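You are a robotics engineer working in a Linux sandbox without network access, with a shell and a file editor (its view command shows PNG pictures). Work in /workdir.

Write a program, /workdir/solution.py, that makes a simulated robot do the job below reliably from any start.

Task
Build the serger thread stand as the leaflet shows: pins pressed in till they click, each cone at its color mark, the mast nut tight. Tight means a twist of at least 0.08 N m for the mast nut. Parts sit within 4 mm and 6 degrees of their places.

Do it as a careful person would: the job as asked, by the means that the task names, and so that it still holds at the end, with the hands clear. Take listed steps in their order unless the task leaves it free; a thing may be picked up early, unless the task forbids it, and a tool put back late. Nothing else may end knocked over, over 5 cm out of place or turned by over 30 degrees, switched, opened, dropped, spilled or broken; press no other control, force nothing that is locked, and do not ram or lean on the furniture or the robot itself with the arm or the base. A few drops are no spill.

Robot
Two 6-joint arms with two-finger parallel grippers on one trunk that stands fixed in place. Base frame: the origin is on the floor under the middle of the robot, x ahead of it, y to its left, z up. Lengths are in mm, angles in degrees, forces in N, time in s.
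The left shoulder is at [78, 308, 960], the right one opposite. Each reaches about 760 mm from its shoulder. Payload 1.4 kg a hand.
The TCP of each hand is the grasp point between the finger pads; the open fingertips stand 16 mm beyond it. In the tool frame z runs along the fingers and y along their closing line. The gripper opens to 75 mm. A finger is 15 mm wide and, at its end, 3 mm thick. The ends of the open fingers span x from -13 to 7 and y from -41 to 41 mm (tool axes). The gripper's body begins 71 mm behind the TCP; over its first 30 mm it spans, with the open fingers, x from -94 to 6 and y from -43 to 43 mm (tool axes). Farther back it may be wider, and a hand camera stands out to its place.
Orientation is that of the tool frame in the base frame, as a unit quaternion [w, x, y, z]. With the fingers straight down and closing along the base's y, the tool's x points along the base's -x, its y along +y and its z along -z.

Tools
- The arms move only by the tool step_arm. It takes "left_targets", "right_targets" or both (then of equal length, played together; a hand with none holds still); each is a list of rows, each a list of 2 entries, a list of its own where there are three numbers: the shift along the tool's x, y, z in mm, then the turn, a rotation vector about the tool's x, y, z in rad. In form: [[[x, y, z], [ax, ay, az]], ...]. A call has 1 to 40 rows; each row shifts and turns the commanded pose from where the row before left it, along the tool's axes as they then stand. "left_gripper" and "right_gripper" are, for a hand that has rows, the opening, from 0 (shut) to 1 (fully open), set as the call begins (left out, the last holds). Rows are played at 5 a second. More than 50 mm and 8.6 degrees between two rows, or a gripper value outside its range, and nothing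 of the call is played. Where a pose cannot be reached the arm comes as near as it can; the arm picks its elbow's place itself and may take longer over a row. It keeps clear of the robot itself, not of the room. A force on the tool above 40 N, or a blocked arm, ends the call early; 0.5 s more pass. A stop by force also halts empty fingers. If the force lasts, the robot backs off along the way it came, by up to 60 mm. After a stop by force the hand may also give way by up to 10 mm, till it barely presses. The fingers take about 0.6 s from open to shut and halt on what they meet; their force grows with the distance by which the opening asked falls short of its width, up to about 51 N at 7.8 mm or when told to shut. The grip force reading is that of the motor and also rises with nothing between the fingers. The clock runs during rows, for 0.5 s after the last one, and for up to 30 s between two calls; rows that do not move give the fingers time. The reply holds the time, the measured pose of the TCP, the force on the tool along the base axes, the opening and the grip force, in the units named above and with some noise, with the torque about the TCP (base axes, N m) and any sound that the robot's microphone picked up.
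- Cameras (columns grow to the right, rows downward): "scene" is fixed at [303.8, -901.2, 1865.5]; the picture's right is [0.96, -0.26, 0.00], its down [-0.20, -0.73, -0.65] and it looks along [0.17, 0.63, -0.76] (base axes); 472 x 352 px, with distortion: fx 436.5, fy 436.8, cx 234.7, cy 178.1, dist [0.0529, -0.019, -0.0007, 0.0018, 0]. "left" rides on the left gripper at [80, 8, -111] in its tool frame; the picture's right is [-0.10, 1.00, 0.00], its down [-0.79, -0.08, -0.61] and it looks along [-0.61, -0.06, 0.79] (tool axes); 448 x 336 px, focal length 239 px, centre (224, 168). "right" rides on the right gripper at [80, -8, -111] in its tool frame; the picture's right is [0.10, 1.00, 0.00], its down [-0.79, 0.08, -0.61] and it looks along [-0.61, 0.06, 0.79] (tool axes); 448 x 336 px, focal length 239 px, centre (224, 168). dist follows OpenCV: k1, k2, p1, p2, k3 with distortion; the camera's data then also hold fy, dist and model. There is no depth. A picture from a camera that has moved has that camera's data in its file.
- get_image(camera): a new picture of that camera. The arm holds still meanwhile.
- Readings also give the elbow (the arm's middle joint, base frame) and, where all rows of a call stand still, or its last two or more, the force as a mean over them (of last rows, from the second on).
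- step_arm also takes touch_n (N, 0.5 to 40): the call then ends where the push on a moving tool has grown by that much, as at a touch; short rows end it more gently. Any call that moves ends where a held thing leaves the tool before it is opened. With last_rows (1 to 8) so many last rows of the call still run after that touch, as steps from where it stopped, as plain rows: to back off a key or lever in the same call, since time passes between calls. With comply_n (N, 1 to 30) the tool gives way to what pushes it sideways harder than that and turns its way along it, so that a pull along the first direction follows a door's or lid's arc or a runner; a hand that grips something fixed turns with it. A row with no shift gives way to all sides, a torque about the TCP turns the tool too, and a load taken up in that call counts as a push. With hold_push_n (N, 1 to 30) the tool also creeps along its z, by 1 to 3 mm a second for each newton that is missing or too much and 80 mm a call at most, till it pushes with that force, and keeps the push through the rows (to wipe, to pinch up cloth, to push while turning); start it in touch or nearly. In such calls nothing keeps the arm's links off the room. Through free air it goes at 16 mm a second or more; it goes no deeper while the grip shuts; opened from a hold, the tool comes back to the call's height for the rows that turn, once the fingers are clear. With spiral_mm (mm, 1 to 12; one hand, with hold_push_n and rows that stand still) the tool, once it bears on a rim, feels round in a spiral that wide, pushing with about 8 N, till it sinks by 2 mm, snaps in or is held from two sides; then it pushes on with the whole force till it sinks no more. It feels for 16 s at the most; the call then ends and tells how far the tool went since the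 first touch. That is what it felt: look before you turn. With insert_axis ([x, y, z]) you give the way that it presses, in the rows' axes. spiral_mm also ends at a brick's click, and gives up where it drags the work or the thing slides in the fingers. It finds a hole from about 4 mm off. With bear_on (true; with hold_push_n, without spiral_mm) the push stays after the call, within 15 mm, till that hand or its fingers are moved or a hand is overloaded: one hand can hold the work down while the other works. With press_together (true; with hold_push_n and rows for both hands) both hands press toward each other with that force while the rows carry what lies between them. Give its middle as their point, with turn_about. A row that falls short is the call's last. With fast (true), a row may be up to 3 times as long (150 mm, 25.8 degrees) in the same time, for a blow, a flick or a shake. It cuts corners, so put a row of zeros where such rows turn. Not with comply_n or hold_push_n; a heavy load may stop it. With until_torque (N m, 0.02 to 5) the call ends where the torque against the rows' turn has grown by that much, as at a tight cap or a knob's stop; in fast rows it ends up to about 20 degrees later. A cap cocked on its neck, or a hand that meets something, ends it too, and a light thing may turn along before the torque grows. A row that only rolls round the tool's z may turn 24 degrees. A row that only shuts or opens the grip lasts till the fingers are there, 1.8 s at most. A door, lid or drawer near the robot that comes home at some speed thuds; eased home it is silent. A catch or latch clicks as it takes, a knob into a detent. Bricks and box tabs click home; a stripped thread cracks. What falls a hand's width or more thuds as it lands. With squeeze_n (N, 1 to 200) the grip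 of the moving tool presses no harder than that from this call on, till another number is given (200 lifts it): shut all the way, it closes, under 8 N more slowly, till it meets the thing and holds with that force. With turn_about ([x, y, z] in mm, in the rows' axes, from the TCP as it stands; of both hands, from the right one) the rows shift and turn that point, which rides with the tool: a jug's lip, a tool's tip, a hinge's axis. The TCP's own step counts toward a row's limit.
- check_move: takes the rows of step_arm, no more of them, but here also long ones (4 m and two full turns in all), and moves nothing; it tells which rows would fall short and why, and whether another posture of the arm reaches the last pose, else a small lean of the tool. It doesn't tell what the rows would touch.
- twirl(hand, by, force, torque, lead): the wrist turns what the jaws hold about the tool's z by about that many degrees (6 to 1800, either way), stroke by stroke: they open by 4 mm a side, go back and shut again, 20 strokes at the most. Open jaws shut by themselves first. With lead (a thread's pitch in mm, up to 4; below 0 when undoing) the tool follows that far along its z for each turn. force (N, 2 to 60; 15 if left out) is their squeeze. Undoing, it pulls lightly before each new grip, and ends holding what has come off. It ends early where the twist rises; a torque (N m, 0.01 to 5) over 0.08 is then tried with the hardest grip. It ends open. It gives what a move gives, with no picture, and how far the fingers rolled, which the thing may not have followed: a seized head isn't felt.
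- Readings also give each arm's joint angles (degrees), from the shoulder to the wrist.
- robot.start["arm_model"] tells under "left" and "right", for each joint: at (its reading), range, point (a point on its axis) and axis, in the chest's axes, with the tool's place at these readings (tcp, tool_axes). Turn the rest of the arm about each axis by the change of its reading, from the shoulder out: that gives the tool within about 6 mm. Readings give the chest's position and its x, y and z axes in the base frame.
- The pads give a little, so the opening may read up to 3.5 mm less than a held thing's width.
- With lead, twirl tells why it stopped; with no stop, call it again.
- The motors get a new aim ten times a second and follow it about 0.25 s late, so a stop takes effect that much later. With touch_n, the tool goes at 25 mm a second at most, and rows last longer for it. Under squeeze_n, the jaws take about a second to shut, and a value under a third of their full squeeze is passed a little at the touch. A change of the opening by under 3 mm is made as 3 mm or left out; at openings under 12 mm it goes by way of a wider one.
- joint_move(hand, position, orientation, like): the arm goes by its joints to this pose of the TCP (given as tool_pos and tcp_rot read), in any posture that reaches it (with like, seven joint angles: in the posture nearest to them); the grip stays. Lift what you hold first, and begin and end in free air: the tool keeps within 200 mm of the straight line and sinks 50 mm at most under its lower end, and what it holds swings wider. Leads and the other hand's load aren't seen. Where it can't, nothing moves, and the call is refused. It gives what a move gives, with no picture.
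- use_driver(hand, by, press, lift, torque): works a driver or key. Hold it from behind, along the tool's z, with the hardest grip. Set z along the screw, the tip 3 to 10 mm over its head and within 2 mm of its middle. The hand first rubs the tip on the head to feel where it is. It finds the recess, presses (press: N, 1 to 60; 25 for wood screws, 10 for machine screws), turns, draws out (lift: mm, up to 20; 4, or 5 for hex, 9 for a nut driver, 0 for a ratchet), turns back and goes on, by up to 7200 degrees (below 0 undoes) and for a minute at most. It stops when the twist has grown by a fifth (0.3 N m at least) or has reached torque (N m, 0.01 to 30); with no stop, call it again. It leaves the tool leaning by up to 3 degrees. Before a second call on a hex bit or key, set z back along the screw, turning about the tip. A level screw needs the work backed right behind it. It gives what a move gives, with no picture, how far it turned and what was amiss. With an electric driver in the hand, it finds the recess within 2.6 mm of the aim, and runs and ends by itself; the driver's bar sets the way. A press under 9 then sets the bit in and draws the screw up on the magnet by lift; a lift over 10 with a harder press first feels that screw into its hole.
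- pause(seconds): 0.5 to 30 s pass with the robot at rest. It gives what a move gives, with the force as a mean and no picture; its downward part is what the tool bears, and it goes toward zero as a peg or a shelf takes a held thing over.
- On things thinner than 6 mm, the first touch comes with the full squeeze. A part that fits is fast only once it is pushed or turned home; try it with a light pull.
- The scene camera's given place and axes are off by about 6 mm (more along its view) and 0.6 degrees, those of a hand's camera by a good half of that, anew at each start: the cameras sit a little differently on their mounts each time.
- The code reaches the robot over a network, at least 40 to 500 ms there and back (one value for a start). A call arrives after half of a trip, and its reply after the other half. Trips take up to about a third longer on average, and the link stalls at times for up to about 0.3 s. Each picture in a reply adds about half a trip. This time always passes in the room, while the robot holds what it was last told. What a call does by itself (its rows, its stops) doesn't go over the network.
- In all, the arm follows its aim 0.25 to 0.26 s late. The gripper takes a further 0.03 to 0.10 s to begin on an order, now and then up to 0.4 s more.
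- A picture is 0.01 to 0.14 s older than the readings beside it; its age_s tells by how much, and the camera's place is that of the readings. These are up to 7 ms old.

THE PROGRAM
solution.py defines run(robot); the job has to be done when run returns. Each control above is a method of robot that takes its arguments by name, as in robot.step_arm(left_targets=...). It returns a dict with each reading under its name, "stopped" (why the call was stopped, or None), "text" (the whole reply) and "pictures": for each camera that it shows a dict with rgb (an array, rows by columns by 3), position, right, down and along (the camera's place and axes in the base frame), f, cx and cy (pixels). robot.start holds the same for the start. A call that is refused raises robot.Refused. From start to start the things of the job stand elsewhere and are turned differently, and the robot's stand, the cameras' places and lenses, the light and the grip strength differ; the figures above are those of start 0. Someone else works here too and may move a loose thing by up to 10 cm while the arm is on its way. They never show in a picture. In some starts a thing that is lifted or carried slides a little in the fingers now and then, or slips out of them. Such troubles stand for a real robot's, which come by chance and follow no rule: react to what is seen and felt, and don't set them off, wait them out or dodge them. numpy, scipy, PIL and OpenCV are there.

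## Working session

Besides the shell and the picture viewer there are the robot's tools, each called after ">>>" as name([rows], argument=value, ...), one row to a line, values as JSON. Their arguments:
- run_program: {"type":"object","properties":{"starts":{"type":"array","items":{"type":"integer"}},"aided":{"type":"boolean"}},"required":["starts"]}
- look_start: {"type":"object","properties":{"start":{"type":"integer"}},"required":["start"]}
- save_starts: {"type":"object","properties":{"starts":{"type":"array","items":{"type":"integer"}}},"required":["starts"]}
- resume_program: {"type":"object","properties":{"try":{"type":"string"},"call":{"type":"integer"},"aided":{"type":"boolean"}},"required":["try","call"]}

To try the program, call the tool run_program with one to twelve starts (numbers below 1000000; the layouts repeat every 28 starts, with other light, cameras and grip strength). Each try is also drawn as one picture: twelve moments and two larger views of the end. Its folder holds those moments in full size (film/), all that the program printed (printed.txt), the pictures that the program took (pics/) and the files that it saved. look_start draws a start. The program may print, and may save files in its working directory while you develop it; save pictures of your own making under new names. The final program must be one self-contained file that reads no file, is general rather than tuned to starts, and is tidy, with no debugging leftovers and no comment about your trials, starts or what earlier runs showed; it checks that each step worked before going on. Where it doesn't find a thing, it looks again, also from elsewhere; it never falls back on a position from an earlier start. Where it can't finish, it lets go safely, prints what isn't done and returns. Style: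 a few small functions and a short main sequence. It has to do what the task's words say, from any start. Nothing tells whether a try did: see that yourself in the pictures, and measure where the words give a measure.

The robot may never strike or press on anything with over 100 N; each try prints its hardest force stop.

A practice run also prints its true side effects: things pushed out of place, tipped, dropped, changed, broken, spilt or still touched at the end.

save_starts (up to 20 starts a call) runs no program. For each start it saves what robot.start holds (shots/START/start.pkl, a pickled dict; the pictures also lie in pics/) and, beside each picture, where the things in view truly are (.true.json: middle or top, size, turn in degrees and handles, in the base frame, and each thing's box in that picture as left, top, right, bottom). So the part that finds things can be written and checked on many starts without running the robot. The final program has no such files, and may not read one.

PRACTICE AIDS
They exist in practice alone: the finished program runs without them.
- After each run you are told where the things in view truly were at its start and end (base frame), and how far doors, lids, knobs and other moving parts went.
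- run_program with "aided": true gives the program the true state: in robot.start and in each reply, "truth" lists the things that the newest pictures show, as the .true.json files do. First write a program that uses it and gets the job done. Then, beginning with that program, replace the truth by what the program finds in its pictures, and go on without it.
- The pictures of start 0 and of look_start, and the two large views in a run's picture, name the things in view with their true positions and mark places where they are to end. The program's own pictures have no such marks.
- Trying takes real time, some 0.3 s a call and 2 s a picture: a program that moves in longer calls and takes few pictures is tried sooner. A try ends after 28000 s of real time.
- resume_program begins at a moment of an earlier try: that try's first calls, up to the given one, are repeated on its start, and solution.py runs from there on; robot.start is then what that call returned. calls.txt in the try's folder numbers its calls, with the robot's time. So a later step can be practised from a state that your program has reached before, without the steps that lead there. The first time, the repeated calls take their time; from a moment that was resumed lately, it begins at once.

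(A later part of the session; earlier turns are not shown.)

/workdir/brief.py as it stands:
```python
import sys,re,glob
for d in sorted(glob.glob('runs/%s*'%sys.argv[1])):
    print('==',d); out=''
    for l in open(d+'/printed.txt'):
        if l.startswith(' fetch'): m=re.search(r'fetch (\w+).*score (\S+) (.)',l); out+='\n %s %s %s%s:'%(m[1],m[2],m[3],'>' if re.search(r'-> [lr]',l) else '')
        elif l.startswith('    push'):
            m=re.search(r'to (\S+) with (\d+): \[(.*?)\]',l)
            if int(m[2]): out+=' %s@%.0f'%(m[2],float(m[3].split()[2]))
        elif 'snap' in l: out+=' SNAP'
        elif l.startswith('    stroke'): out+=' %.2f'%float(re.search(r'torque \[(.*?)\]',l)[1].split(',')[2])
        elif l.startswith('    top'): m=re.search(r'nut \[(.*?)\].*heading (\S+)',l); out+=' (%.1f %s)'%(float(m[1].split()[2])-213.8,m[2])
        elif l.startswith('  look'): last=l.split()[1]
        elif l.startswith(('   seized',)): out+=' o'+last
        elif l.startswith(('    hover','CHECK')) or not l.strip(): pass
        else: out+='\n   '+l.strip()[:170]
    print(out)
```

>>> run_program(starts=[0,5], aided=true)

```text
start 0: the program ran to its end; ended at 287 s after 162 calls; force stops 0; side effects: stand pin3 is still touched; picture: runs/019_start0/film.png
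truly, at the start (base frame, mm): cone holder middle [580.0, -275.0, 768.0], turned -90.0 degrees; serger cone middle [688.0, 341.0, 803.0], turned -170.0 degrees; cone holder middle [406.0, -315.0, 768.0], turned -63.0 degrees; serger cone middle [575.0, 325.0, 803.0], turned -90.0 degrees; cone holder middle [670.0, -275.0, 768.0], turned -90.0 degrees; serger cone middle [665.0, 233.0, 803.0], turned -90.0 degrees; cone holder middle [671.0, -379.0, 768.0], turned -176.0 degrees; serger cone middle [575.0, 233.0, 803.0], turned -90.0 degrees; steel mast middle [500.0, -260.0, 806.0], turned -90.0 degrees; mast extension middle [500.0, -320.0, 807.0], turned -90.0 degrees; thread guide bar middle [447.0, -44.0, 757.0], turned 79.0 degrees; spool pin middle [495.0, 345.0, 799.0], turned -90.0 degrees; spool pin middle [495.0, 299.0, 799.0], turned -90.0 degrees; spool pin middle [495.0, 253.0, 799.0], turned -90.0 degrees; spool pin middle [495.0, 207.0, 799.0], turned -90.0 degrees; mast nut middle [520.0, -449.0, 754.0], turned 36.0 degrees
truly, at the end (base frame, mm): cone holder middle [580.0, -275.0, 768.0], turned -90.0 degrees; serger cone middle [688.0, 341.0, 803.0], turned -170.0 degrees; cone holder middle [406.0, -315.0, 768.0], turned -63.0 degrees; serger cone middle [575.0, 325.0, 803.0], turned -90.0 degrees; cone holder middle [670.0, -275.0, 768.0], turned -90.0 degrees; serger cone middle [665.0, 233.0, 803.0], turned -90.0 degrees; cone holder middle [671.0, -379.0, 768.0], turned -176.0 degrees; serger cone middle [575.0, 233.0, 803.0], turned -90.0 degrees; steel mast middle [500.0, -260.0, 806.0], turned -90.0 degrees; mast extension middle [500.0, -320.0, 807.0], turned -90.0 degrees; thread guide bar middle [447.0, -44.0, 757.0], turned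 79.0 degrees; spool pin middle [495.0, 345.0, 799.0], turned -90.0 degrees; spool pin middle [495.0, 299.0, 799.0], turned -90.0 degrees; spool pin middle [495.0, 253.0, 799.0], turned -90.0 degrees; spool pin middle [611.0, -73.0, 813.0], turned -61.0 degrees; mast nut middle [520.0, -450.0, 754.0], turned 37.0 degrees

start 5: the program ran to its end; ended at 328 s after 177 calls; force stops 0; side effects: stand pin3 is still touched; picture: runs/019_start5/film.png
truly, at the start (base frame, mm): cone holder middle [502.0, -249.0, 768.0], turned -176.0 degrees; serger cone middle [735.0, 322.0, 763.0], turned 79.0 degrees; cone holder middle [336.0, -300.0, 768.0], turned 143.0 degrees; serger cone middle [453.0, 330.0, 803.0], turned 93.0 degrees; cone holder middle [589.0, -259.0, 768.0], turned 29.0 degrees; serger cone middle [553.0, 231.0, 803.0], turned -102.0 degrees; cone holder middle [542.0, -357.0, 768.0], turned 94.0 degrees; serger cone middle [467.0, 253.0, 803.0], turned 17.0 degrees; steel mast middle [400.0, -260.0, 806.0], turned -90.0 degrees; mast extension middle [400.0, -320.0, 807.0], turned -90.0 degrees; thread guide bar middle [395.0, -20.0, 757.0], turned -89.0 degrees; spool pin middle [395.0, 345.0, 799.0], turned -90.0 degrees; spool pin middle [395.0, 299.0, 799.0], turned -90.0 degrees; spool pin middle [395.0, 253.0, 799.0], turned -90.0 degrees; spool pin middle [395.0, 207.0, 799.0], turned -90.0 degrees; mast nut middle [445.0, -457.0, 753.0], turned 6.0 degrees
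truly, at the end (base frame, mm): cone holder middle [502.0, -249.0, 768.0], turned -176.0 degrees; serger cone middle [735.0, 322.0, 763.0], turned 79.0 degrees; cone holder middle [336.0, -300.0, 768.0], turned 143.0 degrees; serger cone middle [453.0, 330.0, 803.0], turned 93.0 degrees; cone holder middle [589.0, -259.0, 768.0], turned 29.0 degrees; serger cone middle [553.0, 231.0, 803.0], turned -102.0 degrees; cone holder middle [542.0, -357.0, 768.0], turned 94.0 degrees; serger cone middle [467.0, 253.0, 803.0], turned 17.0 degrees; steel mast middle [400.0, -260.0, 806.0], turned -90.0 degrees; mast extension middle [400.0, -320.0, 807.0], turned -90.0 degrees; thread guide bar middle [395.0, -20.0, 757.0], turned -88.0 degrees; spool pin middle [395.0, 345.0, 799.0], turned -90.0 degrees; spool pin middle [395.0, 299.0, 799.0], turned -90.0 degrees; spool pin middle [395.0, 253.0, 799.0], turned -90.0 degrees; spool pin middle [515.0, -73.0, 819.0], turned -119.0 degrees; mast nut middle [445.0, -457.0, 753.0], turned 6.0 degrees
```

```bash
cd /workdir; python brief.py 019
```

```text
== runs/019_start0

 pin 0.81 r: o6 7@15 7@15 7@15 7@9 7@15 7@9 7@9 7@10 7@16 7@15 7@15 7@15 7@15 7@15 7@15 7@17 7@16 7@16 7@16 7@9 7@10 7@9 7@9 7@11
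   Traceback (most recent call last):
   File "solution.py", line 1189, in run
   pins = [install(todo(w, 'pin'), base, shift(ROW, y, DECK - 12)) for y in ys]; checkpoint(w, 'pins')
   ~~~~~~~^^^^^^^^^^^^^^^^^^^^^^^^^^^^^^^^^^^^^^^^^^^^^^^^
   File "solution.py", line 994, in install
   mating.engage()
   ~~~~~~~~~~~~~^^
   File "solution.py", line 940, in engage
   raise Trouble('the %s does not go on' % self.part.kind)
   <run_path>.Trouble: the pin does not go on
== runs/019_start5

 pin 0.96 l: o6 7@16 7@9 7@16 7@15 7@15 7@16 7@15 7@15 7@8 7@16 7@9 7@15 7@15 7@15 7@16 7@8 7@8 7@15 7@15 7@15 7@9 7@9 7@15 7@15
   Traceback (most recent call last):
   File "solution.py", line 1189, in run
   pins = [install(todo(w, 'pin'), base, shift(ROW, y, DECK - 12)) for y in ys]; checkpoint(w, 'pins')
   ~~~~~~~^^^^^^^^^^^^^^^^^^^^^^^^^^^^^^^^^^^^^^^^^^^^^^^^
   File "solution.py", line 994, in install
   mating.engage()
   ~~~~~~~~~~~~~^^
   File "solution.py", line 940, in engage
   raise Trouble('the %s does not go on' % self.part.kind)
   <run_path>.Trouble: the pin does not go on
```

```bash
cd /workdir && ls && wc -l src/*.py && cat src/a_geo.py src/b_shapes.py
```

```text
__pycache__
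ba.py
brief.py
build.sh
err.py
err2.py
errs.pkl
fba.py
kin.py
model0.py
mont.py
old
ov.py
par.json
pics
poses.pkl
runs
shots
solution.py
src
start0
t1.py
t2.py
t3.py
t4.py
t5.py
t6.py
t7.py
t8.py
tools.py
v
vis.py
   94 src/a_geo.py
  132 src/b_shapes.py
  221 src/c_map.py
  220 src/d_arm.py
  144 src/e_plan.py
  254 src/f_do.py
   20 src/x_dbg.py
   43 src/x_exp.py
   56 src/x_log.py
   18 src/x_run.py
 1202 total
"""Builds the serger thread stand with two arms, guided by the hand cameras."""
import contextlib
import functools
import itertools
from collections import namedtuple

import cv2
import numpy as np
from scipy.spatial import ConvexHull
from scipy.spatial.transform import Rotation

inv, norm = np.linalg.inv, np.linalg.norm


# ---------------------------------------------------------------- poses (4 x 4, mm)

def shift(x=0., y=0., z=0.):
    T = np.tile(np.eye(4), np.broadcast(x, y, z).shape + (1, 1))
    T[..., 0, 3], T[..., 1, 3], T[..., 2, 3] = x, y, z
    return T


def turn(axis, degrees):
    i, j = {'x': (1, 2), 'y': (2, 0), 'z': (0, 1)}[axis]
    a = np.radians(degrees)
    T = shift(0 * a)
    T[..., i, i] = T[..., j, j] = np.cos(a)
    T[..., j, i], T[..., i, j] = np.sin(a), -np.sin(a)
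    return T


def twist(v):
    """The pose for a shift and a rotation vector."""
    T = shift(*v[:3])
    T[:3, :3] = Rotation.from_rotvec(v[3:]).as_matrix()
    return T


def untwist(T):
    return np.r_[T[:3, 3], Rotation.from_matrix(T[:3, :3]).as_rotvec()]


def apply(T, points):
    return np.asarray(points, float) @ np.swapaxes(T[..., :3, :3], -1, -2) + T[..., None, :3, 3]


def unit(v):
    return v / (norm(v, axis=-1, keepdims=True) + 1e-12)


def grid(*axes):
    return np.array(list(itertools.product(*axes)), float)


# ---------------------------------------------------------------- arm kinematics

LIMITS = np.array([[-140, -88, -76, -88, -88, -118], [140, 118, 88, 88, 88, 118]])
DOWN = turn('y', 180)


def links(root, q):
    """Frames of the six joints and of the tool, for joint angles q (..., 6)."""
    steps = [('z', shift()), ('y', shift(20)), ('y', shift(z=264)), ('y', shift(245, 0, 60)),
             ('z', shift(74)), ('z', turn('y', 90))]
    frames = [root]
    for k, (axis, offset) in enumerate(steps):
        frames.append(frames[-1] @ offset @ turn(axis, q[..., k]))
    return frames[1:] + [frames[-1] @ shift(44, 0, 166.3)]


def joint_axes(frames):
    """The places and directions of the joints' axes, each (..., 6, 3)."""
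    return (np.stack([f[..., :3, 3] for f in frames[:6]], -2),
            np.stack([f[..., :3, k] for f, k in zip(frames, (2, 1, 1, 1, 2, 2))], -2))


def solve(root, T):
    """Joint angles for tool poses T, and how many degrees they have left to their limits."""
    T = inv(root) @ T @ shift(-44, 0, -166.3)
    swing = np.degrees(np.arctan2(T[..., 1, 3], T[..., 0, 3]))
    T = turn('z', -swing) @ T
    pitch, side = np.arctan2(-T[..., 2, 2], T[..., 0, 2]), np.arcsin(T[..., 1, 2].clip(-1, 1))
    x, z = T[..., 0, 3] - 20 - 74 * np.cos(pitch), T[..., 2, 3] + 74 * np.sin(pitch)
    fore, span = np.hypot(245, 60), np.hypot(x, z)
    bend = np.arccos(((span ** 2 - 264 ** 2 - fore ** 2) / (2 * 264 * fore)).clip(-1, 1))
    upper = np.degrees(np.arctan2(x, z) - np.arctan2(fore * np.sin(bend), 264 + fore * np.cos(bend)))
    elbow = np.degrees(bend - np.arctan2(245, 60))
    pitch, side = np.degrees(pitch), np.degrees(side)
    rest = turn('y', -90) @ turn('z', -side) @ turn('y', -pitch) @ T
    roll = np.degrees(np.arctan2(rest[..., 1, 0], rest[..., 0, 0]))
    q = np.stack([swing, upper, elbow, pitch - upper - elbow, side, roll], -1)
    room = np.minimum(q - LIMITS[0], LIMITS[1] - q)
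    room[..., 2] = np.minimum(LIMITS[1, 2] - elbow, (264 + fore - span) / 2)
    return q, room.min(-1)


# ---------------------------------------------------------------- shapes

class Solid:
    """A convex body: its face planes, and samples along its edges (place, step, two normals)."""

    def __init__(self, corners, step=3.):
        corners = np.asarray(corners, float)
        hull = ConvexHull(corners)
        self.corners = corners[hull.vertices]
        self.planes = hull.equations[np.unique(hull.equations.round(4), axis=0, return_index=True)[1]]
        edges = []
        for i, k in itertools.product(range(len(hull.neighbors)), range(3)):
            j = hull.neighbors[i, k]
            normals = hull.equations[[i, j], :3]
            if j > i and normals[0] @ normals[1] < .99999:
                a, b = corners[np.delete(hull.simplices[i], k)]
                n = round(norm(b - a) / step + .4)
                edges += [np.r_[a + (b - a) * (t + .5) / n, (b - a) / n, normals.ravel()] for t in range(n)]
        self.edges = np.array(edges)

    def distance(self, points):
        return (points @ self.planes[:, :3].T + self.planes[:, 3]).max(-1)

    def hides(self, eye, points, margin):
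        a = self.planes[:, :3] @ eye + self.planes[:, 3] - margin
        b = points @ self.planes[:, :3].T + self.planes[:, 3] - margin
        t = a / (a - b + 1e-12)
        enter, leave = np.where(a > 0, np.where(b > 0, 2, t), 0).max(1), np.where((a <= 0) & (b > 0), t, 1).min(1)
        return (enter < leave) & (a.max() > 0)


class Shape:
    """Solids that move as one."""
    pose = shift()

    def __init__(self, solids):
        self.solids = solids
        if solids:
            self.edges = np.vstack([s.edges for s in solids])
            corners = np.vstack([s.corners for s in solids])
            self.low, self.high = corners.min(0), corners.max(0)
            self.middle = (self.low + self.high) / 2

    def gaps(self, balls):
        """The least distance from each set of balls (..., n, 4) to this shape; 30 at most."""
        flat = balls.reshape(-1, 4)
        gaps, points = np.full(len(flat), 30.), apply(inv(self.pose), flat[:, :3])
        near = np.flatnonzero(np.maximum(self.low - points, points - self.high).max(1) < flat[:, 3] + 20)
        for solid in self.solids if len(near) else ():
            gaps[near] = np.minimum(gaps[near], solid.distance(points[near]) - flat[near, 3])
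        return gaps.reshape(balls.shape[:-1]).min(-1)

    def balls(self):
        points = self.edges[::len(self.edges) // 70, :3]
        return np.c_[points, np.zeros(len(points))]


def box(xs, ys, zs, step=3.):
    return Solid(grid(xs, ys, zs), step)


def square(width, z0, z1, x=0., y=0.):
    return box((x - width / 2, x + width / 2), (y - width / 2, y + width / 2), (z0, z1), 2.)


def lathe(*profile, x=0., y=0., sides=24):
    a = np.arange(sides) * 2 * np.pi / sides
    return Solid([(x + r * np.cos(t), y + r * np.sin(t), z) for r, z in profile for t in a])


def bore(radius, z, x=0., y=0.):
    return lathe((radius, z - .1), (radius, z + .1), x=x, y=y, sides=16)


def fingers(opening):
    """The two fingers in the tool frame."""
    cuts = [(14.2, -6.3, 0, 2.7, 2.7), (-12, -28.7, .7, 7.5, 4), (-50.5, -63, 3.3, 23.4, 12), (-63, -63, 3.3, 23.4, 12)]
    return [Solid([(x, side * (opening / 2 + y), z) for z, rear, inner, front_y, rear_y in piece
                   for x, y in ((6, inner), (6, front_y), (rear, inner), (rear, rear_y))], 1.5)
            for side in (1, -1) for piece in (cuts[:2], cuts[1:])]


def hand(opening):
    return fingers(opening) + [box((-94, 9), (-62, 62), (-100, -58), 50), box((-100, -12), (-32, 32), (-205, -100), 50),
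                               box((-12, 106), (-24, 24), (-145, -130), 50), box((70, 106), (-28, 28), (-140, -102), 50)]


def hand_balls(opening, side):
    """Balls (x, y, z, radius) that fill the hand, in the tool frame."""
    balls = []
    for z in (13, 6, -2, -12, -24, -37, -50):
        rear, thick = np.interp(z, (-50, 14), (-63, -6)), np.interp(z, (-50, -12, 14), (20, 7, 2.8))
        for x in np.linspace(6 - thick / 2, rear + thick / 3, int(3 - z / 14)):
            balls += [(x, s * (opening / 2 + thick / 2), z, thick / 2 + .5) for s in (1, -1)]
    width = max(opening / 2 + 10, 30)
    balls += [(x, y, -74, 17) for x in (-5, -30, -55, -80) for y in np.linspace(-width, width, 4)]
    balls += [(-85, y, -107, 20) for y in (-15, 15)] + [(-44, 0, z, 36) for z in (-110, -140, -170)]
    return np.array(balls + [(86, 8 * side, -119, 24), (55, 5 * side, -125, 14), (25, 0, -125, 14), (0, 0, -125, 14)])


def carried(T, balls):
    return np.concatenate([apply(T, balls[:, :3]), np.broadcast_to(balls[:, 3:], T.shape[:-2] + (len(balls), 1))], -1)


def clearance(balls, shapes):
    return np.min([shape.gaps(balls) for shape in shapes], axis=0)


# The kit. The board's frame has its origin on the middle of the mat; a part's lies on the middle of its foot.
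MAT, TABLE, DECK, ROW = (175, 420), -11, 21.7, 45
MARKS = {'blue': -138, 'red': -56, 'green': 56, 'yellow': 138}
RACK = [(-70, 227 + 46 * k) for k in range(4)]
BLOCKS = {'mast': (-65, -240), 'extension': (-65, -300)}
SHAPES = {
    'mat': [box((-175, 173.7), (-420, 419), (-.1, 0), 8.)],
    'racks': [box((-86, -54), (211, 381), (0, 14))] + [square(29.2, 0, 17.6, *xy) for xy in BLOCKS.values()],
    'base': [box((-5, 95), (-180, 180), (3, DECK)), square(21.8, DECK, 43.6, ROW), square(11.85, 43.5, 43.7, ROW)]
    + [bore(3.9, DECK, ROW, y) for y in MARKS.values()]
    + [box((-5.1, 10), (y - 15.8, y + 15.8), (12.1, DECK + .1)) for y in MARKS.values()],
    'pin': [lathe((3.7, 0), (3.7, 12), sides=16), lathe((5.73, 12), (5.73, 89.8), (3.9, 92), sides=16)],
    'holder': [lathe((29.2, 0), (29.2, 3.9)), lathe((20.4, 3.9), (17, 34)), bore(5.6, 34)],
    'cone': [lathe((26.1, 0), (26.1, 9.9)), lathe((27.5, 9.9), (19.9, 96.6)), lathe((12.9, 96.6), (12.3, 105)),
             bore(9.2, 105)],
    'mast': [square(11.7, 0, 22), square(18.6, 22, 110), square(11.9, 109.9, 110.1)],
    'extension': [square(11.8, 0, 86.8), square(19.4, 86.8, 89.8), square(9.9, 89.8, 100.9),
                  lathe((3, 100.9), (3, 111.8), sides=12)],
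    'bar': [box((-10.1, 10.1), (-152, 152), (0, 12)), square(10.1, -.1, 12.1)]
    + [bore(6.7, z, 0, y) for y in MARKS.values() for z in (0, 12)],
    'nut': [lathe((13.2, 0), (13.5, 14), (11.7, 16)), bore(3.3, 0)],
}
```

```bash
cd /workdir && cat src/c_map.py
```

```text
# ---------------------------------------------------------------- where things are: one Kalman filter

FOCAL, CENTRE = 239.1, np.array([223.5, 167.5])


def adjoint(T):
    A = np.kron(np.eye(2), T[:3, :3])
    A[:3, 3:] = np.cross(T[:3, 3], T[:3, :3].T).T
    return A


def spread(mm, degrees):
    """A pose's covariance from standard deviations along and about its axes."""
    return np.diag(np.r_[np.ones(3) * mm, np.radians(np.ones(3) * degrees)] ** 2)


def pixels(points):
    return points[..., :2] / np.maximum(points[..., 2:], 1) * FOCAL + CENTRE


class Body(Shape):
    """Something with an estimated pose in its parent's frame (the board's, if it has none)."""

    def __init__(self, world, kind, local, doubt, parent=None):
        super().__init__(SHAPES.get(kind, []))
        self.world, self.kind, self.local, self.parent = world, kind, local, parent
        self.slot = world.enrol(self, doubt)
        self.known, self.done, self.match, self.colour = True, False, None, None

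    @property
    def pose(self):
        return self.local if self.parent is None else self.parent.pose @ self.local

    def put(self, pose, doubt, parent=None):
        self.parent, self.known = parent, True
        self.local = pose if parent is None else inv(parent.pose) @ pose
        cov = self.world.cov
        cov[self.slot], cov[:, self.slot] = 0, 0
        cov[self.slot, self.slot] = doubt

    def nudge(self, step):
        self.local = self.local @ twist(step)

    def effect(self):
        return np.eye(6)

    def sensitivity(self):
        """How the filter's variables move this body, as a twist in the board's frame."""
        G = np.zeros((6, len(self.world.cov))) if self.parent is None else self.parent.sensitivity()
        G[:, self.slot] += adjoint(self.pose) @ self.effect()
        return G


class Shot:
    """A hand camera's picture with its gradients."""

    def __init__(self, rgb):
        self.rgb = rgb
        smooth = cv2.GaussianBlur(rgb.astype(np.float32), (0, 0), .7)
        self.gx, self.gy = cv2.Sobel(smooth, -1, 1, 0, scale=1 / 8), cv2.Sobel(smooth, -1, 0, 1, scale=1 / 8)
        self.ridges = np.array([self.ridge(np.cos(a), np.sin(a)) for a in np.arange(8) * np.pi / 8])

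    def ridge(self, c, s):
        g = norm(self.gx * c + self.gy * s, axis=2) - norm(self.gy * c - self.gx * s, axis=2)
        return cv2.GaussianBlur(cv2.dilate(((g - 2) / 14).clip(0, 1).astype(np.float32), np.ones((2, 2))), (0, 0), 1)

    def support(self, uv, normals):
        """How strongly the picture shows edges with these normals near these pixels."""
        way = np.round(np.arctan2(normals[..., 1], normals[..., 0]) * 8 / np.pi).astype(int) % 8
        u, v = np.moveaxis(np.round(uv).astype(int).clip(0, (447, 335)), -1, 0)
        return self.ridges[way, v, u]

    def offsets(self, uv, normals, reach):
        """The distance along each normal to the likeliest edge, and that edge's weight."""
        steps = np.arange(-reach - .5, reach + .6, .5)
        at = (uv[:, None] + steps[:, None] * normals[:, None]).astype(np.float32)
        gx, gy = (cv2.remap(g, at, None, cv2.INTER_LINEAR) for g in (self.gx, self.gy))
        c, s = normals.T[:, :, None, None]
        across, along = norm(gx * c + gy * s, axis=2), norm(gy * c - gx * s, axis=2)
        mid = across[:, 1:-1]
        peaks = (mid >= across[:, :-2]) & (mid > across[:, 2:]) & (mid > 1.5 * along[:, 1:-1]) & (mid > 3.5)
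        score = peaks * np.sqrt(mid) * np.exp(-.5 * (steps[1:-1] / (.6 * reach)) ** 2)
        i, j = np.arange(len(uv)), score.argmax(1)
        before, top, after = across[i, j], across[i, j + 1], across[i, j + 2]
        return (steps[j + 1] + .25 * (before - after) / np.minimum(before - 2 * top + after, -1e-6),
                (score[i, j] > 0) * np.minimum(top / 14, 1))


def outline(body, T):
    """A body's edge samples that show from a camera (T: body to camera): points, image normals, weights."""
    eye, edges = inv(T)[:3, 3], body.edges
    rays = unit(eye - edges[:, :3])
    a, b = (rays * edges[:, 6:9]).sum(1), (rays * edges[:, 9:]).sum(1)
    crease = ((edges[:, 6:9] * edges[:, 9:]).sum(1) < .85) & (body.kind != 'fingers')
    seen = apply(T, edges[:, :3])
    edges = edges[((a * b < 0) | crease & (a > 0)) & (seen[:, 2] > 25) & (abs(pixels(seen) - CENTRE) < CENTRE - 4).all(1)]
    for solid in body.solids:
        edges = edges[~solid.hides(eye, edges[:, :3], -.25)]
    along = pixels(apply(T, edges[:, :3] + edges[:, 3:6])) - pixels(apply(T, edges[:, :3]))
    return edges[:, :3], unit(along[:, ::-1] * (1, -1)), np.minimum(norm(along, axis=1) / 2.5, 1)


def jacobian(T, points, normals):
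    """How a twist of a body moves its points along their image normals."""
    seen = apply(T, points)
    z = seen[:, 2:]
    g = FOCAL / z * np.c_[normals, -(normals * seen[:, :2]).sum(1, keepdims=True) / z] @ T[:3, :3]
    return np.c_[g, np.cross(points, g)]


class World:
    """All bodies and the joint covariance of their poses."""

    def __init__(self):
        self.bodies, self.cov, self.random = [], np.zeros((0, 0)), np.random.default_rng(0)

    def enrol(self, body, doubt):
        n = len(self.cov)
        self.bodies.append(body)
        self.cov = np.pad(self.cov, (0, len(doubt)))
        self.cov[n:, n:] = doubt
        return slice(n, len(self.cov))

    def nudge(self, step):
        for body in self.bodies:
            if step[body.slot].any():
                body.nudge(step[body.slot])

    def present(self):
        return [b for b in self.bodies if b.known and b.solids]

    def covered(self, eye, points, body):
        """Which points are hidden from the eye by bodies other than this one."""
        hidden = np.zeros(len(points), bool)
        for other in self.present():
            if other is body or other.kind in ('mat', 'ground', 'leaflet') or not len(points):
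                continue
            back = inv(other.pose)
            origin, ends = apply(back, [eye])[0], apply(back, points)
            with np.errstate(all='ignore'):
                a, b = (other.low - 4 - origin) / (ends - origin), (other.high + 4 - origin) / (ends - origin)
            near = np.flatnonzero(np.minimum(a, b).max(1).clip(0) < np.maximum(a, b).min(1).clip(None, 1))
            for solid in other.solids if len(near) else ():
                hidden[near] |= solid.hides(origin, ends[near], 2 if other.kind == 'hand' else -.25)
        return hidden

    def visible(self, camera, body):
        points, normals, weights = outline(body, inv(camera) @ body.pose)
        if body.kind == 'fingers':
            keep = (points[:, 2] > -58) & (points[:, 0] > -42)
        else:
            keep = ~self.covered(camera[:3, 3], apply(body.pose, points), body)
        return points[keep], normals[keep], weights[keep]

    def seek(self, shot, camera, bodies):
        """The likeliest of many draws from the filter's doubt, as a step of its variables."""
        first, marks = bodies[0], [(b, *self.visible(camera.pose, b)) for b in bodies]
        points = np.vstack([apply(inv(first.pose) @ b.pose, p) for b, p, _, _ in marks])
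        normals, weights = (np.concatenate([m[k] for m in marks]) for k in (2, 3))
        G = adjoint(inv(first.pose)) @ (first.sensitivity() - camera.sensitivity())
        doubt, T = G @ self.cov @ G.T + spread(.05, .01), inv(camera.pose) @ first.pose
        J = jacobian(T, points, normals)
        if weights.sum() < 8 or ((J @ doubt) * J).sum(1).mean() < 1:
            return np.zeros(len(self.cov))
        some = self.random.permutation(len(points))[:200]
        root, best = np.linalg.cholesky(doubt), np.zeros((1, 6))
        for count, size in ((4000, 1.3), (1500, .4), (600, .12)):
            draws = best[self.random.integers(len(best), size=count)] + size * self.random.normal(size=(count, 6))
            twists = draws @ root.T
            moved = points[some] + twists[:, None, :3] + np.cross(twists[:, None, 3:], points[some])
            score = shot.support(pixels(apply(T, moved)), normals[some]) @ weights[some] / weights[some].sum()
            best = draws[np.argsort(.004 * (draws ** 2).sum(1) - score)[:12]]
        return self.cov @ G.T @ np.linalg.solve(doubt, root @ best[0])

    def fit(self, shot, camera, bodies, total, reaches):
        """Draws the bodies' outlines onto the picture's edges; total is the step from the prior so far."""
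        size = len(self.cov)
        for reach in reaches:
            rows, eye = [], camera.sensitivity()
            for body in bodies:
                body.match = None
                points, normals, weights = self.visible(camera.pose, body)
                if weights.sum() > 4:
                    T = inv(camera.pose) @ body.pose
                    rows.append((body, adjoint(inv(body.pose)) @ (body.sensitivity() - eye), jacobian(T, points, normals),
                                 weights, *shot.offsets(pixels(apply(T, points)), normals, reach)))
            step, H = np.zeros(size), np.zeros((size, size))
            for _ in range(3):
                H, g = np.zeros((size, size)), np.zeros(size)
                for body, G, J, weights, offsets, strength in rows:
                    miss = offsets - J @ (G @ step)
                    JW = J.T * (2 * weights * strength / (1 + (miss / (.3 * reach)) ** 2) ** 2)
                    damp = G.T @ inv(np.eye(6) + JW @ J @ spread(.15, .02))
                    H, g = H + damp @ JW @ J @ G, g + damp @ JW @ offsets
                    body.match = weights @ ((abs(miss) < .9) & (strength > 0)) / weights.sum()
                step = np.linalg.solve(np.eye(size) + self.cov @ H, self.cov @ g - total)
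            self.nudge(step)
            total += step
        return H

    def update(self, shot, camera, anchors, loose):
        """Takes in a picture: first the camera by the bodies that stay put, then the loose ones."""
        total, H = np.zeros(len(self.cov)), None
        if anchors:
            total = self.seek(shot, camera, anchors)
            self.nudge(total)
            H = self.fit(shot, camera, anchors, total, (4, 3, 2))
        prior = self.cov
        if anchors:
            self.cov = np.linalg.solve(np.eye(len(H)) + prior @ H, prior)
        for body in loose:
            step = self.seek(shot, camera, [body])
            self.nudge(step)
            total += step
        self.cov = prior
        H = self.fit(shot, camera, anchors + loose, total, (3, 2, 2, 1.5))
        self.cov = np.linalg.solve(np.eye(len(H)) + prior @ H, prior)
        self.cov = (self.cov + self.cov.T) / 2
        shot.pose = camera.pose
```

```bash
cd /workdir && cat src/d_arm.py
```

```text
# ---------------------------------------------------------------- arms

LAG = np.array([.17, .4, .35, .3, .22, .18])  # degrees by which friction holds each joint back
GIVE = np.degrees(1 / np.array([80, 80, 80, 10, 10, 10]))  # degrees by which a joint yields to 1 N m
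FLEX = .095  # and what it yields beyond its reading

FOREARM = np.array([(0, 0, 0, 42.), (40, 0, 0, 40), (-60, 0, 0, 36), (-120, 0, 0, 36)])


class Trouble(Exception):
    """A step did not work."""


def between(a, b, mm=40., degrees=7.):
    """Poses along the straight way from a to b, without a."""
    v = untwist(inv(a) @ b)
    n = int(max(norm(v[:3]) / mm, np.degrees(norm(v[3:])) / degrees)) + 1
    return [a @ twist(v * k / n) for k in range(1, n + 1)]


class Arm(Body):
    """An arm and its tool. The filter learns how the true tool differs from the readings."""

    def __init__(self, world, robot, trunk, name):
        self.robot, self.name, self.side = robot, name, 1 if name == 'left' else -1
        self.root = shift(60, 300 * self.side, 960)
        sizes = np.r_[[3] * 3, [.03] * 3, [1] * 5, [.15] * 5, .15, .08, .06, .08, .1, .1, .1]
        super().__init__(world, 'hand', shift(), np.diag(sizes ** 2), trunk)
        self.error, self.jitter = np.zeros(len(sizes)), sizes[-6:]
        self.q, self.way, self.effort, self.load, self.opening = None, np.zeros(6), np.zeros(6), None, None
        along, right = unit(np.array([-80, -8. * self.side, 104])), unit(np.array([-8. * self.side, 80, 0]))
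        mount = shift(80, 8 * self.side, -111)
        mount[:3, :3] = np.c_[right, np.cross(along, right), along]
        self.camera = Body(world, 'camera', mount, adjoint(inv(mount)) @ spread((3.5, 2.5, 4), .06)
                           @ adjoint(inv(mount)).T + spread(0, .2), self)
        self.read(robot.start)
        self.aim, self.last, self.trim, self.lead, self.push = None, self.q, np.zeros(6), np.zeros(6), 0

    def read(self, reply):
        w, x, y, z = reply[self.name + '_tcp_rot']
        self.reading = twist(np.r_[reply[self.name + '_tool_pos'], Rotation.from_quat([x, y, z, w]).as_rotvec()])
        self.force, self.joints = np.array(reply[self.name + '_contact_force']), reply[self.name + '_joint angles']
        self.torque, q = reply[self.name + '_wrist_torque'], solve(self.root, self.reading)[0]
        if self.q is not None:
            self.way = (self.way + (q - self.q) / .2).clip(-1, 1)
            keep, cov = np.ones(len(self.world.cov)), self.world.cov
            last = np.arange(self.slot.stop - 6, self.slot.stop)
            keep[last] = np.exp(-norm(q - self.q) / 3)
            cov *= np.outer(keep, keep)
            cov[last, last] += (1 - keep[last] ** 2) * self.jitter ** 2
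            self.error *= keep[self.slot]
        self.q, self.features = q, self.error_model(q, self.way)
        self.bent = links(self.root, q - FLEX * self.effort)[-1]
        self.nudge(0)
        opening = reply[self.name + '_opening']
        if self.opening is None or abs(opening - self.opening) > .5:
            self.opening = opening
            Shape.__init__(self, hand(opening))

    def error_model(self, q, way):
        """The tool's twist for each error: its seat, joint offsets, sag, the first joint's play, jitter."""
        *frames, tool = links(self.root, q)
        places, axes = joint_axes(frames)
        J = np.radians(np.c_[np.cross(axes, tool[:3, 3] - places) @ tool[:3, :3], axes @ tool[:3, :3]].T)
        masses = [((places[1] + places[2]) / 2, 1, 1), ((places[2] + places[3]) / 2, 1, 2), (places[3], .4, 2),
                  (places[4], .4, 3), ((places[5] + tool[:3, 3]) / 2, .7, 5)]
        loads = [sum(m * np.cross(c - places[i], (0, 0, -.0098)) @ axes[i] for c, m, j in masses if j >= i) for i in range(6)]
        return np.c_[np.eye(6), J[:, :5], (J * loads)[:, :5], J[:, 0] * way[0], J]

    def levers(self, q, point):
        """The joint torques (N m) with which the arm pushes a point of the board down with 1 N."""
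        places, axes = joint_axes(links(self.parent.pose @ self.root, q))
        return (axes * np.cross(point - places, (0, 0, -.001))).sum(-1)

    def effect(self):
        return self.features

    def nudge(self, step):
        self.error = self.error + step
        self.local = self.bent @ twist(self.features @ self.error)

    def rough(self, T):
        """Joint angles and their room for tool poses on the board, with the error as it is now."""
        return solve(self.root, inv(self.parent.pose) @ T @ inv(self.local) @ self.bent)

    def angles(self, T, way=np.zeros(6)):
        """The joint readings at which the true tool is at T."""
        q = self.rough(T)[0]
        return solve(self.root, inv(self.parent.pose) @ T @ inv(twist(self.error_model(q, way) @ self.error)))[0]

    def call(self, tool, **arguments):
        reply = getattr(self.robot, tool)(**arguments)
        for arm in self.world.arms:
            arm.read(reply)
        return reply

    def step(self, rows, opening=None, **options):
        """Plays rows (twists). After a stop the commanded pose is no longer known."""
        if opening is not None:
            options[self.name + '_gripper'] = float(np.clip(opening / 75, 0, 1))
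        options[self.name + '_targets'] = [[[float(v) for v in row[:3]], [float(v) for v in row[3:]]] for row in rows]
        reply = self.call('step_arm', **options)
        if reply['stopped']:
            self.aim, self.push, self.effort = None, 0, np.zeros(6)
            raise Trouble('the %s arm was stopped: %s' % (self.name, reply['stopped']))
        if self.aim is not None:
            self.aim = functools.reduce(np.matmul, map(twist, rows), self.aim)
        return reply['text']

    def sync(self):
        """Makes the commanded pose known."""
        if self.aim is None:
            aim = self.reading
            x, y, z, w = Rotation.from_matrix(aim[:3, :3]).as_quat()
            self.call('joint_move', hand=self.name, position=aim[:3, 3].tolist(), orientation=[w, x, y, z], like=self.joints)
            self.aim = aim

    def play(self, qs):
        """Commands these joint angles one after the other; returns the replies' text."""
        self.sync()
        poses = [self.aim]
        for q in qs:
            poses += between(poses[-1], links(self.root, q)[-1])
        rows = [untwist(inv(a) @ b) for a, b in zip(poses, poses[1:])]
        return ' '.join(self.step(rows[k:k + 40]) for k in range(0, len(rows), 40))

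    def follow(self, poses, force=0., point=(0, 0, 0)):
        """Takes the tool through these poses while its downward push on a point goes to this force. The joints are
        soft and stick, so each is led by its friction and by what it will yield."""
        qs, commands = [self.angles(T, self.lead) for T in poses], []
        for q, push in zip(qs, np.interp(range(len(qs)), (-1, 3), (self.push, force))):
            self.lead, self.last = (self.lead + (q - self.last) / .15).clip(-1, 1), q
            self.push, self.effort = push, push * self.levers(q, np.array(point))
            commands.append(q + self.trim + LAG * self.lead + (GIVE + FLEX) * self.effort)
        return self.play(commands)

    def line(self, T, mm=12.):
        self.last = self.q
        self.follow(between(self.pose, T, mm))

    def settle(self, T, within=1.):
        for _ in range(3):
            if norm((T - self.pose)[:3, 3]) < within:
                break
            miss = self.angles(T, self.way) - self.q
            way = np.where(abs(miss) > .06, np.sign(miss), self.way)
            self.play([solve(self.root, self.aim)[0] + miss + .7 * LAG * (way - self.way)])

    def approach(self, T, point, within=.9):
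        """Brings a point of the tool down to its place. Each joint comes from the same side every time, so that its
        friction repeats and the error that is left can be trimmed away."""
        down = self.angles(T) - self.angles(shift(z=7) @ T)
        self.push, self.effort, self.lead = 0, np.zeros(6), np.where(down > -.1, 1., -1.)
        self.last, run = self.angles(T, self.lead), self.lead * np.maximum(abs(down), .5)
        for _ in range(3):
            self.play(self.last + self.trim + np.outer((-1, -1, 1, 1, 1), self.lead * LAG) - np.outer((1, 1, .6, .25, 0), run))
            self.trim = self.trim + .55 * (self.last - self.q)
            if norm((apply(T, [point]) - apply(self.pose, [point]))[0] * (1, 1, .3)) < within:
                break

    def grip(self, opening, squeeze=200):
        self.step(np.zeros((3, 6)), opening, squeeze_n=squeeze)

    def outline(self, q, opening):
        """Balls around the hand, the forearm and the load for joint angles q (..., 6), and the tool's poses."""
        frames = links(self.parent.pose @ self.root, q)
        tool = frames[6] @ inv(self.bent) @ self.local
        return np.concatenate([carried(tool, hand_balls(opening, self.side)), carried(frames[3], FOREARM)], -2), tool

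    def obstacles(self, *ignored):
        return [b for b in self.world.present() if b is not self and b.parent is not self and b not in ignored]

    def free(self, a, b, margin):
        """Whether the joints can go straight from a to b, no nearer to anything than the margin or than the ends are."""
        balls, tool = self.outline(np.linspace(a, b, int(abs(b - a).max() / 2.5) + 2), self.opening)
        if self.load:
            balls = np.concatenate([balls, carried(tool @ self.load.local, self.load.balls())], -2)
        way = np.r_[0, norm(np.diff(tool[:, :3, 3], axis=0), axis=1).cumsum()]
        for body in self.obstacles():
            gaps = body.gaps(balls)
            if (gaps < np.minimum(margin, np.minimum(gaps[0] + .15 * way, gaps[-1] + .15 * (way[-1] - way)) - .5)).any():
                return False
        return True

    def route(self, goal, margin=20):
        """Joint angles that lead to the goal without touching anything."""
        if self.free(self.q, goal, margin):
            return [goal]
        random, ends = self.world.random, links(self.root, np.array([self.q, goal]))[-1]
        for attempt in range(300):
            size = 30 + attempt
            lifted = shift(*(random.normal(size=(3, 2)) * size * .4 + [[-.3 * size], [0], [size]])) @ ends
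            vias = (solve(self.root, lifted)[0] + random.normal(size=(2, 6)) * size * .08).clip(LIMITS[0] + 6, LIMITS[1] - 6)
            vias[:, 2] = vias[:, 2].clip(-55, 80)
            for path in ([vias.mean(0)], list(vias)):
                stops = [self.q, *path, goal]
                if all(self.free(a, b, margin * (1 - attempt / 500)) for a, b in zip(stops, stops[1:])):
                    return stops[1:]
        raise Trouble('no free way for the %s arm' % self.name)

    def travel(self, T):
        self.sync()
        stops, self.push, self.effort = [self.q] + self.route(self.angles(T)), 0, np.zeros(6)
        qs = np.vstack([np.linspace(a, b, int(abs(b - a).max() / 4.5) + 2)[1:] for a, b in zip(stops, stops[1:])])
        qs[-1] += LAG * (stops[-1] - stops[-2]).clip(-1, 1)
        self.play(qs)

    def park(self):
        T = self.parent.pose @ shift(290, 450 * self.side, 1000) @ turn('y', -15) @ DOWN
        if norm((T - self.pose)[:3, 3]) > 30:
            self.travel(T)

    def snap(self):
        return Shot(self.robot.get_image(camera=self.name)['pictures'][self.name]['rgb'])

    @property
    def other(self):
        return self.world.arms[self.side > 0]
```

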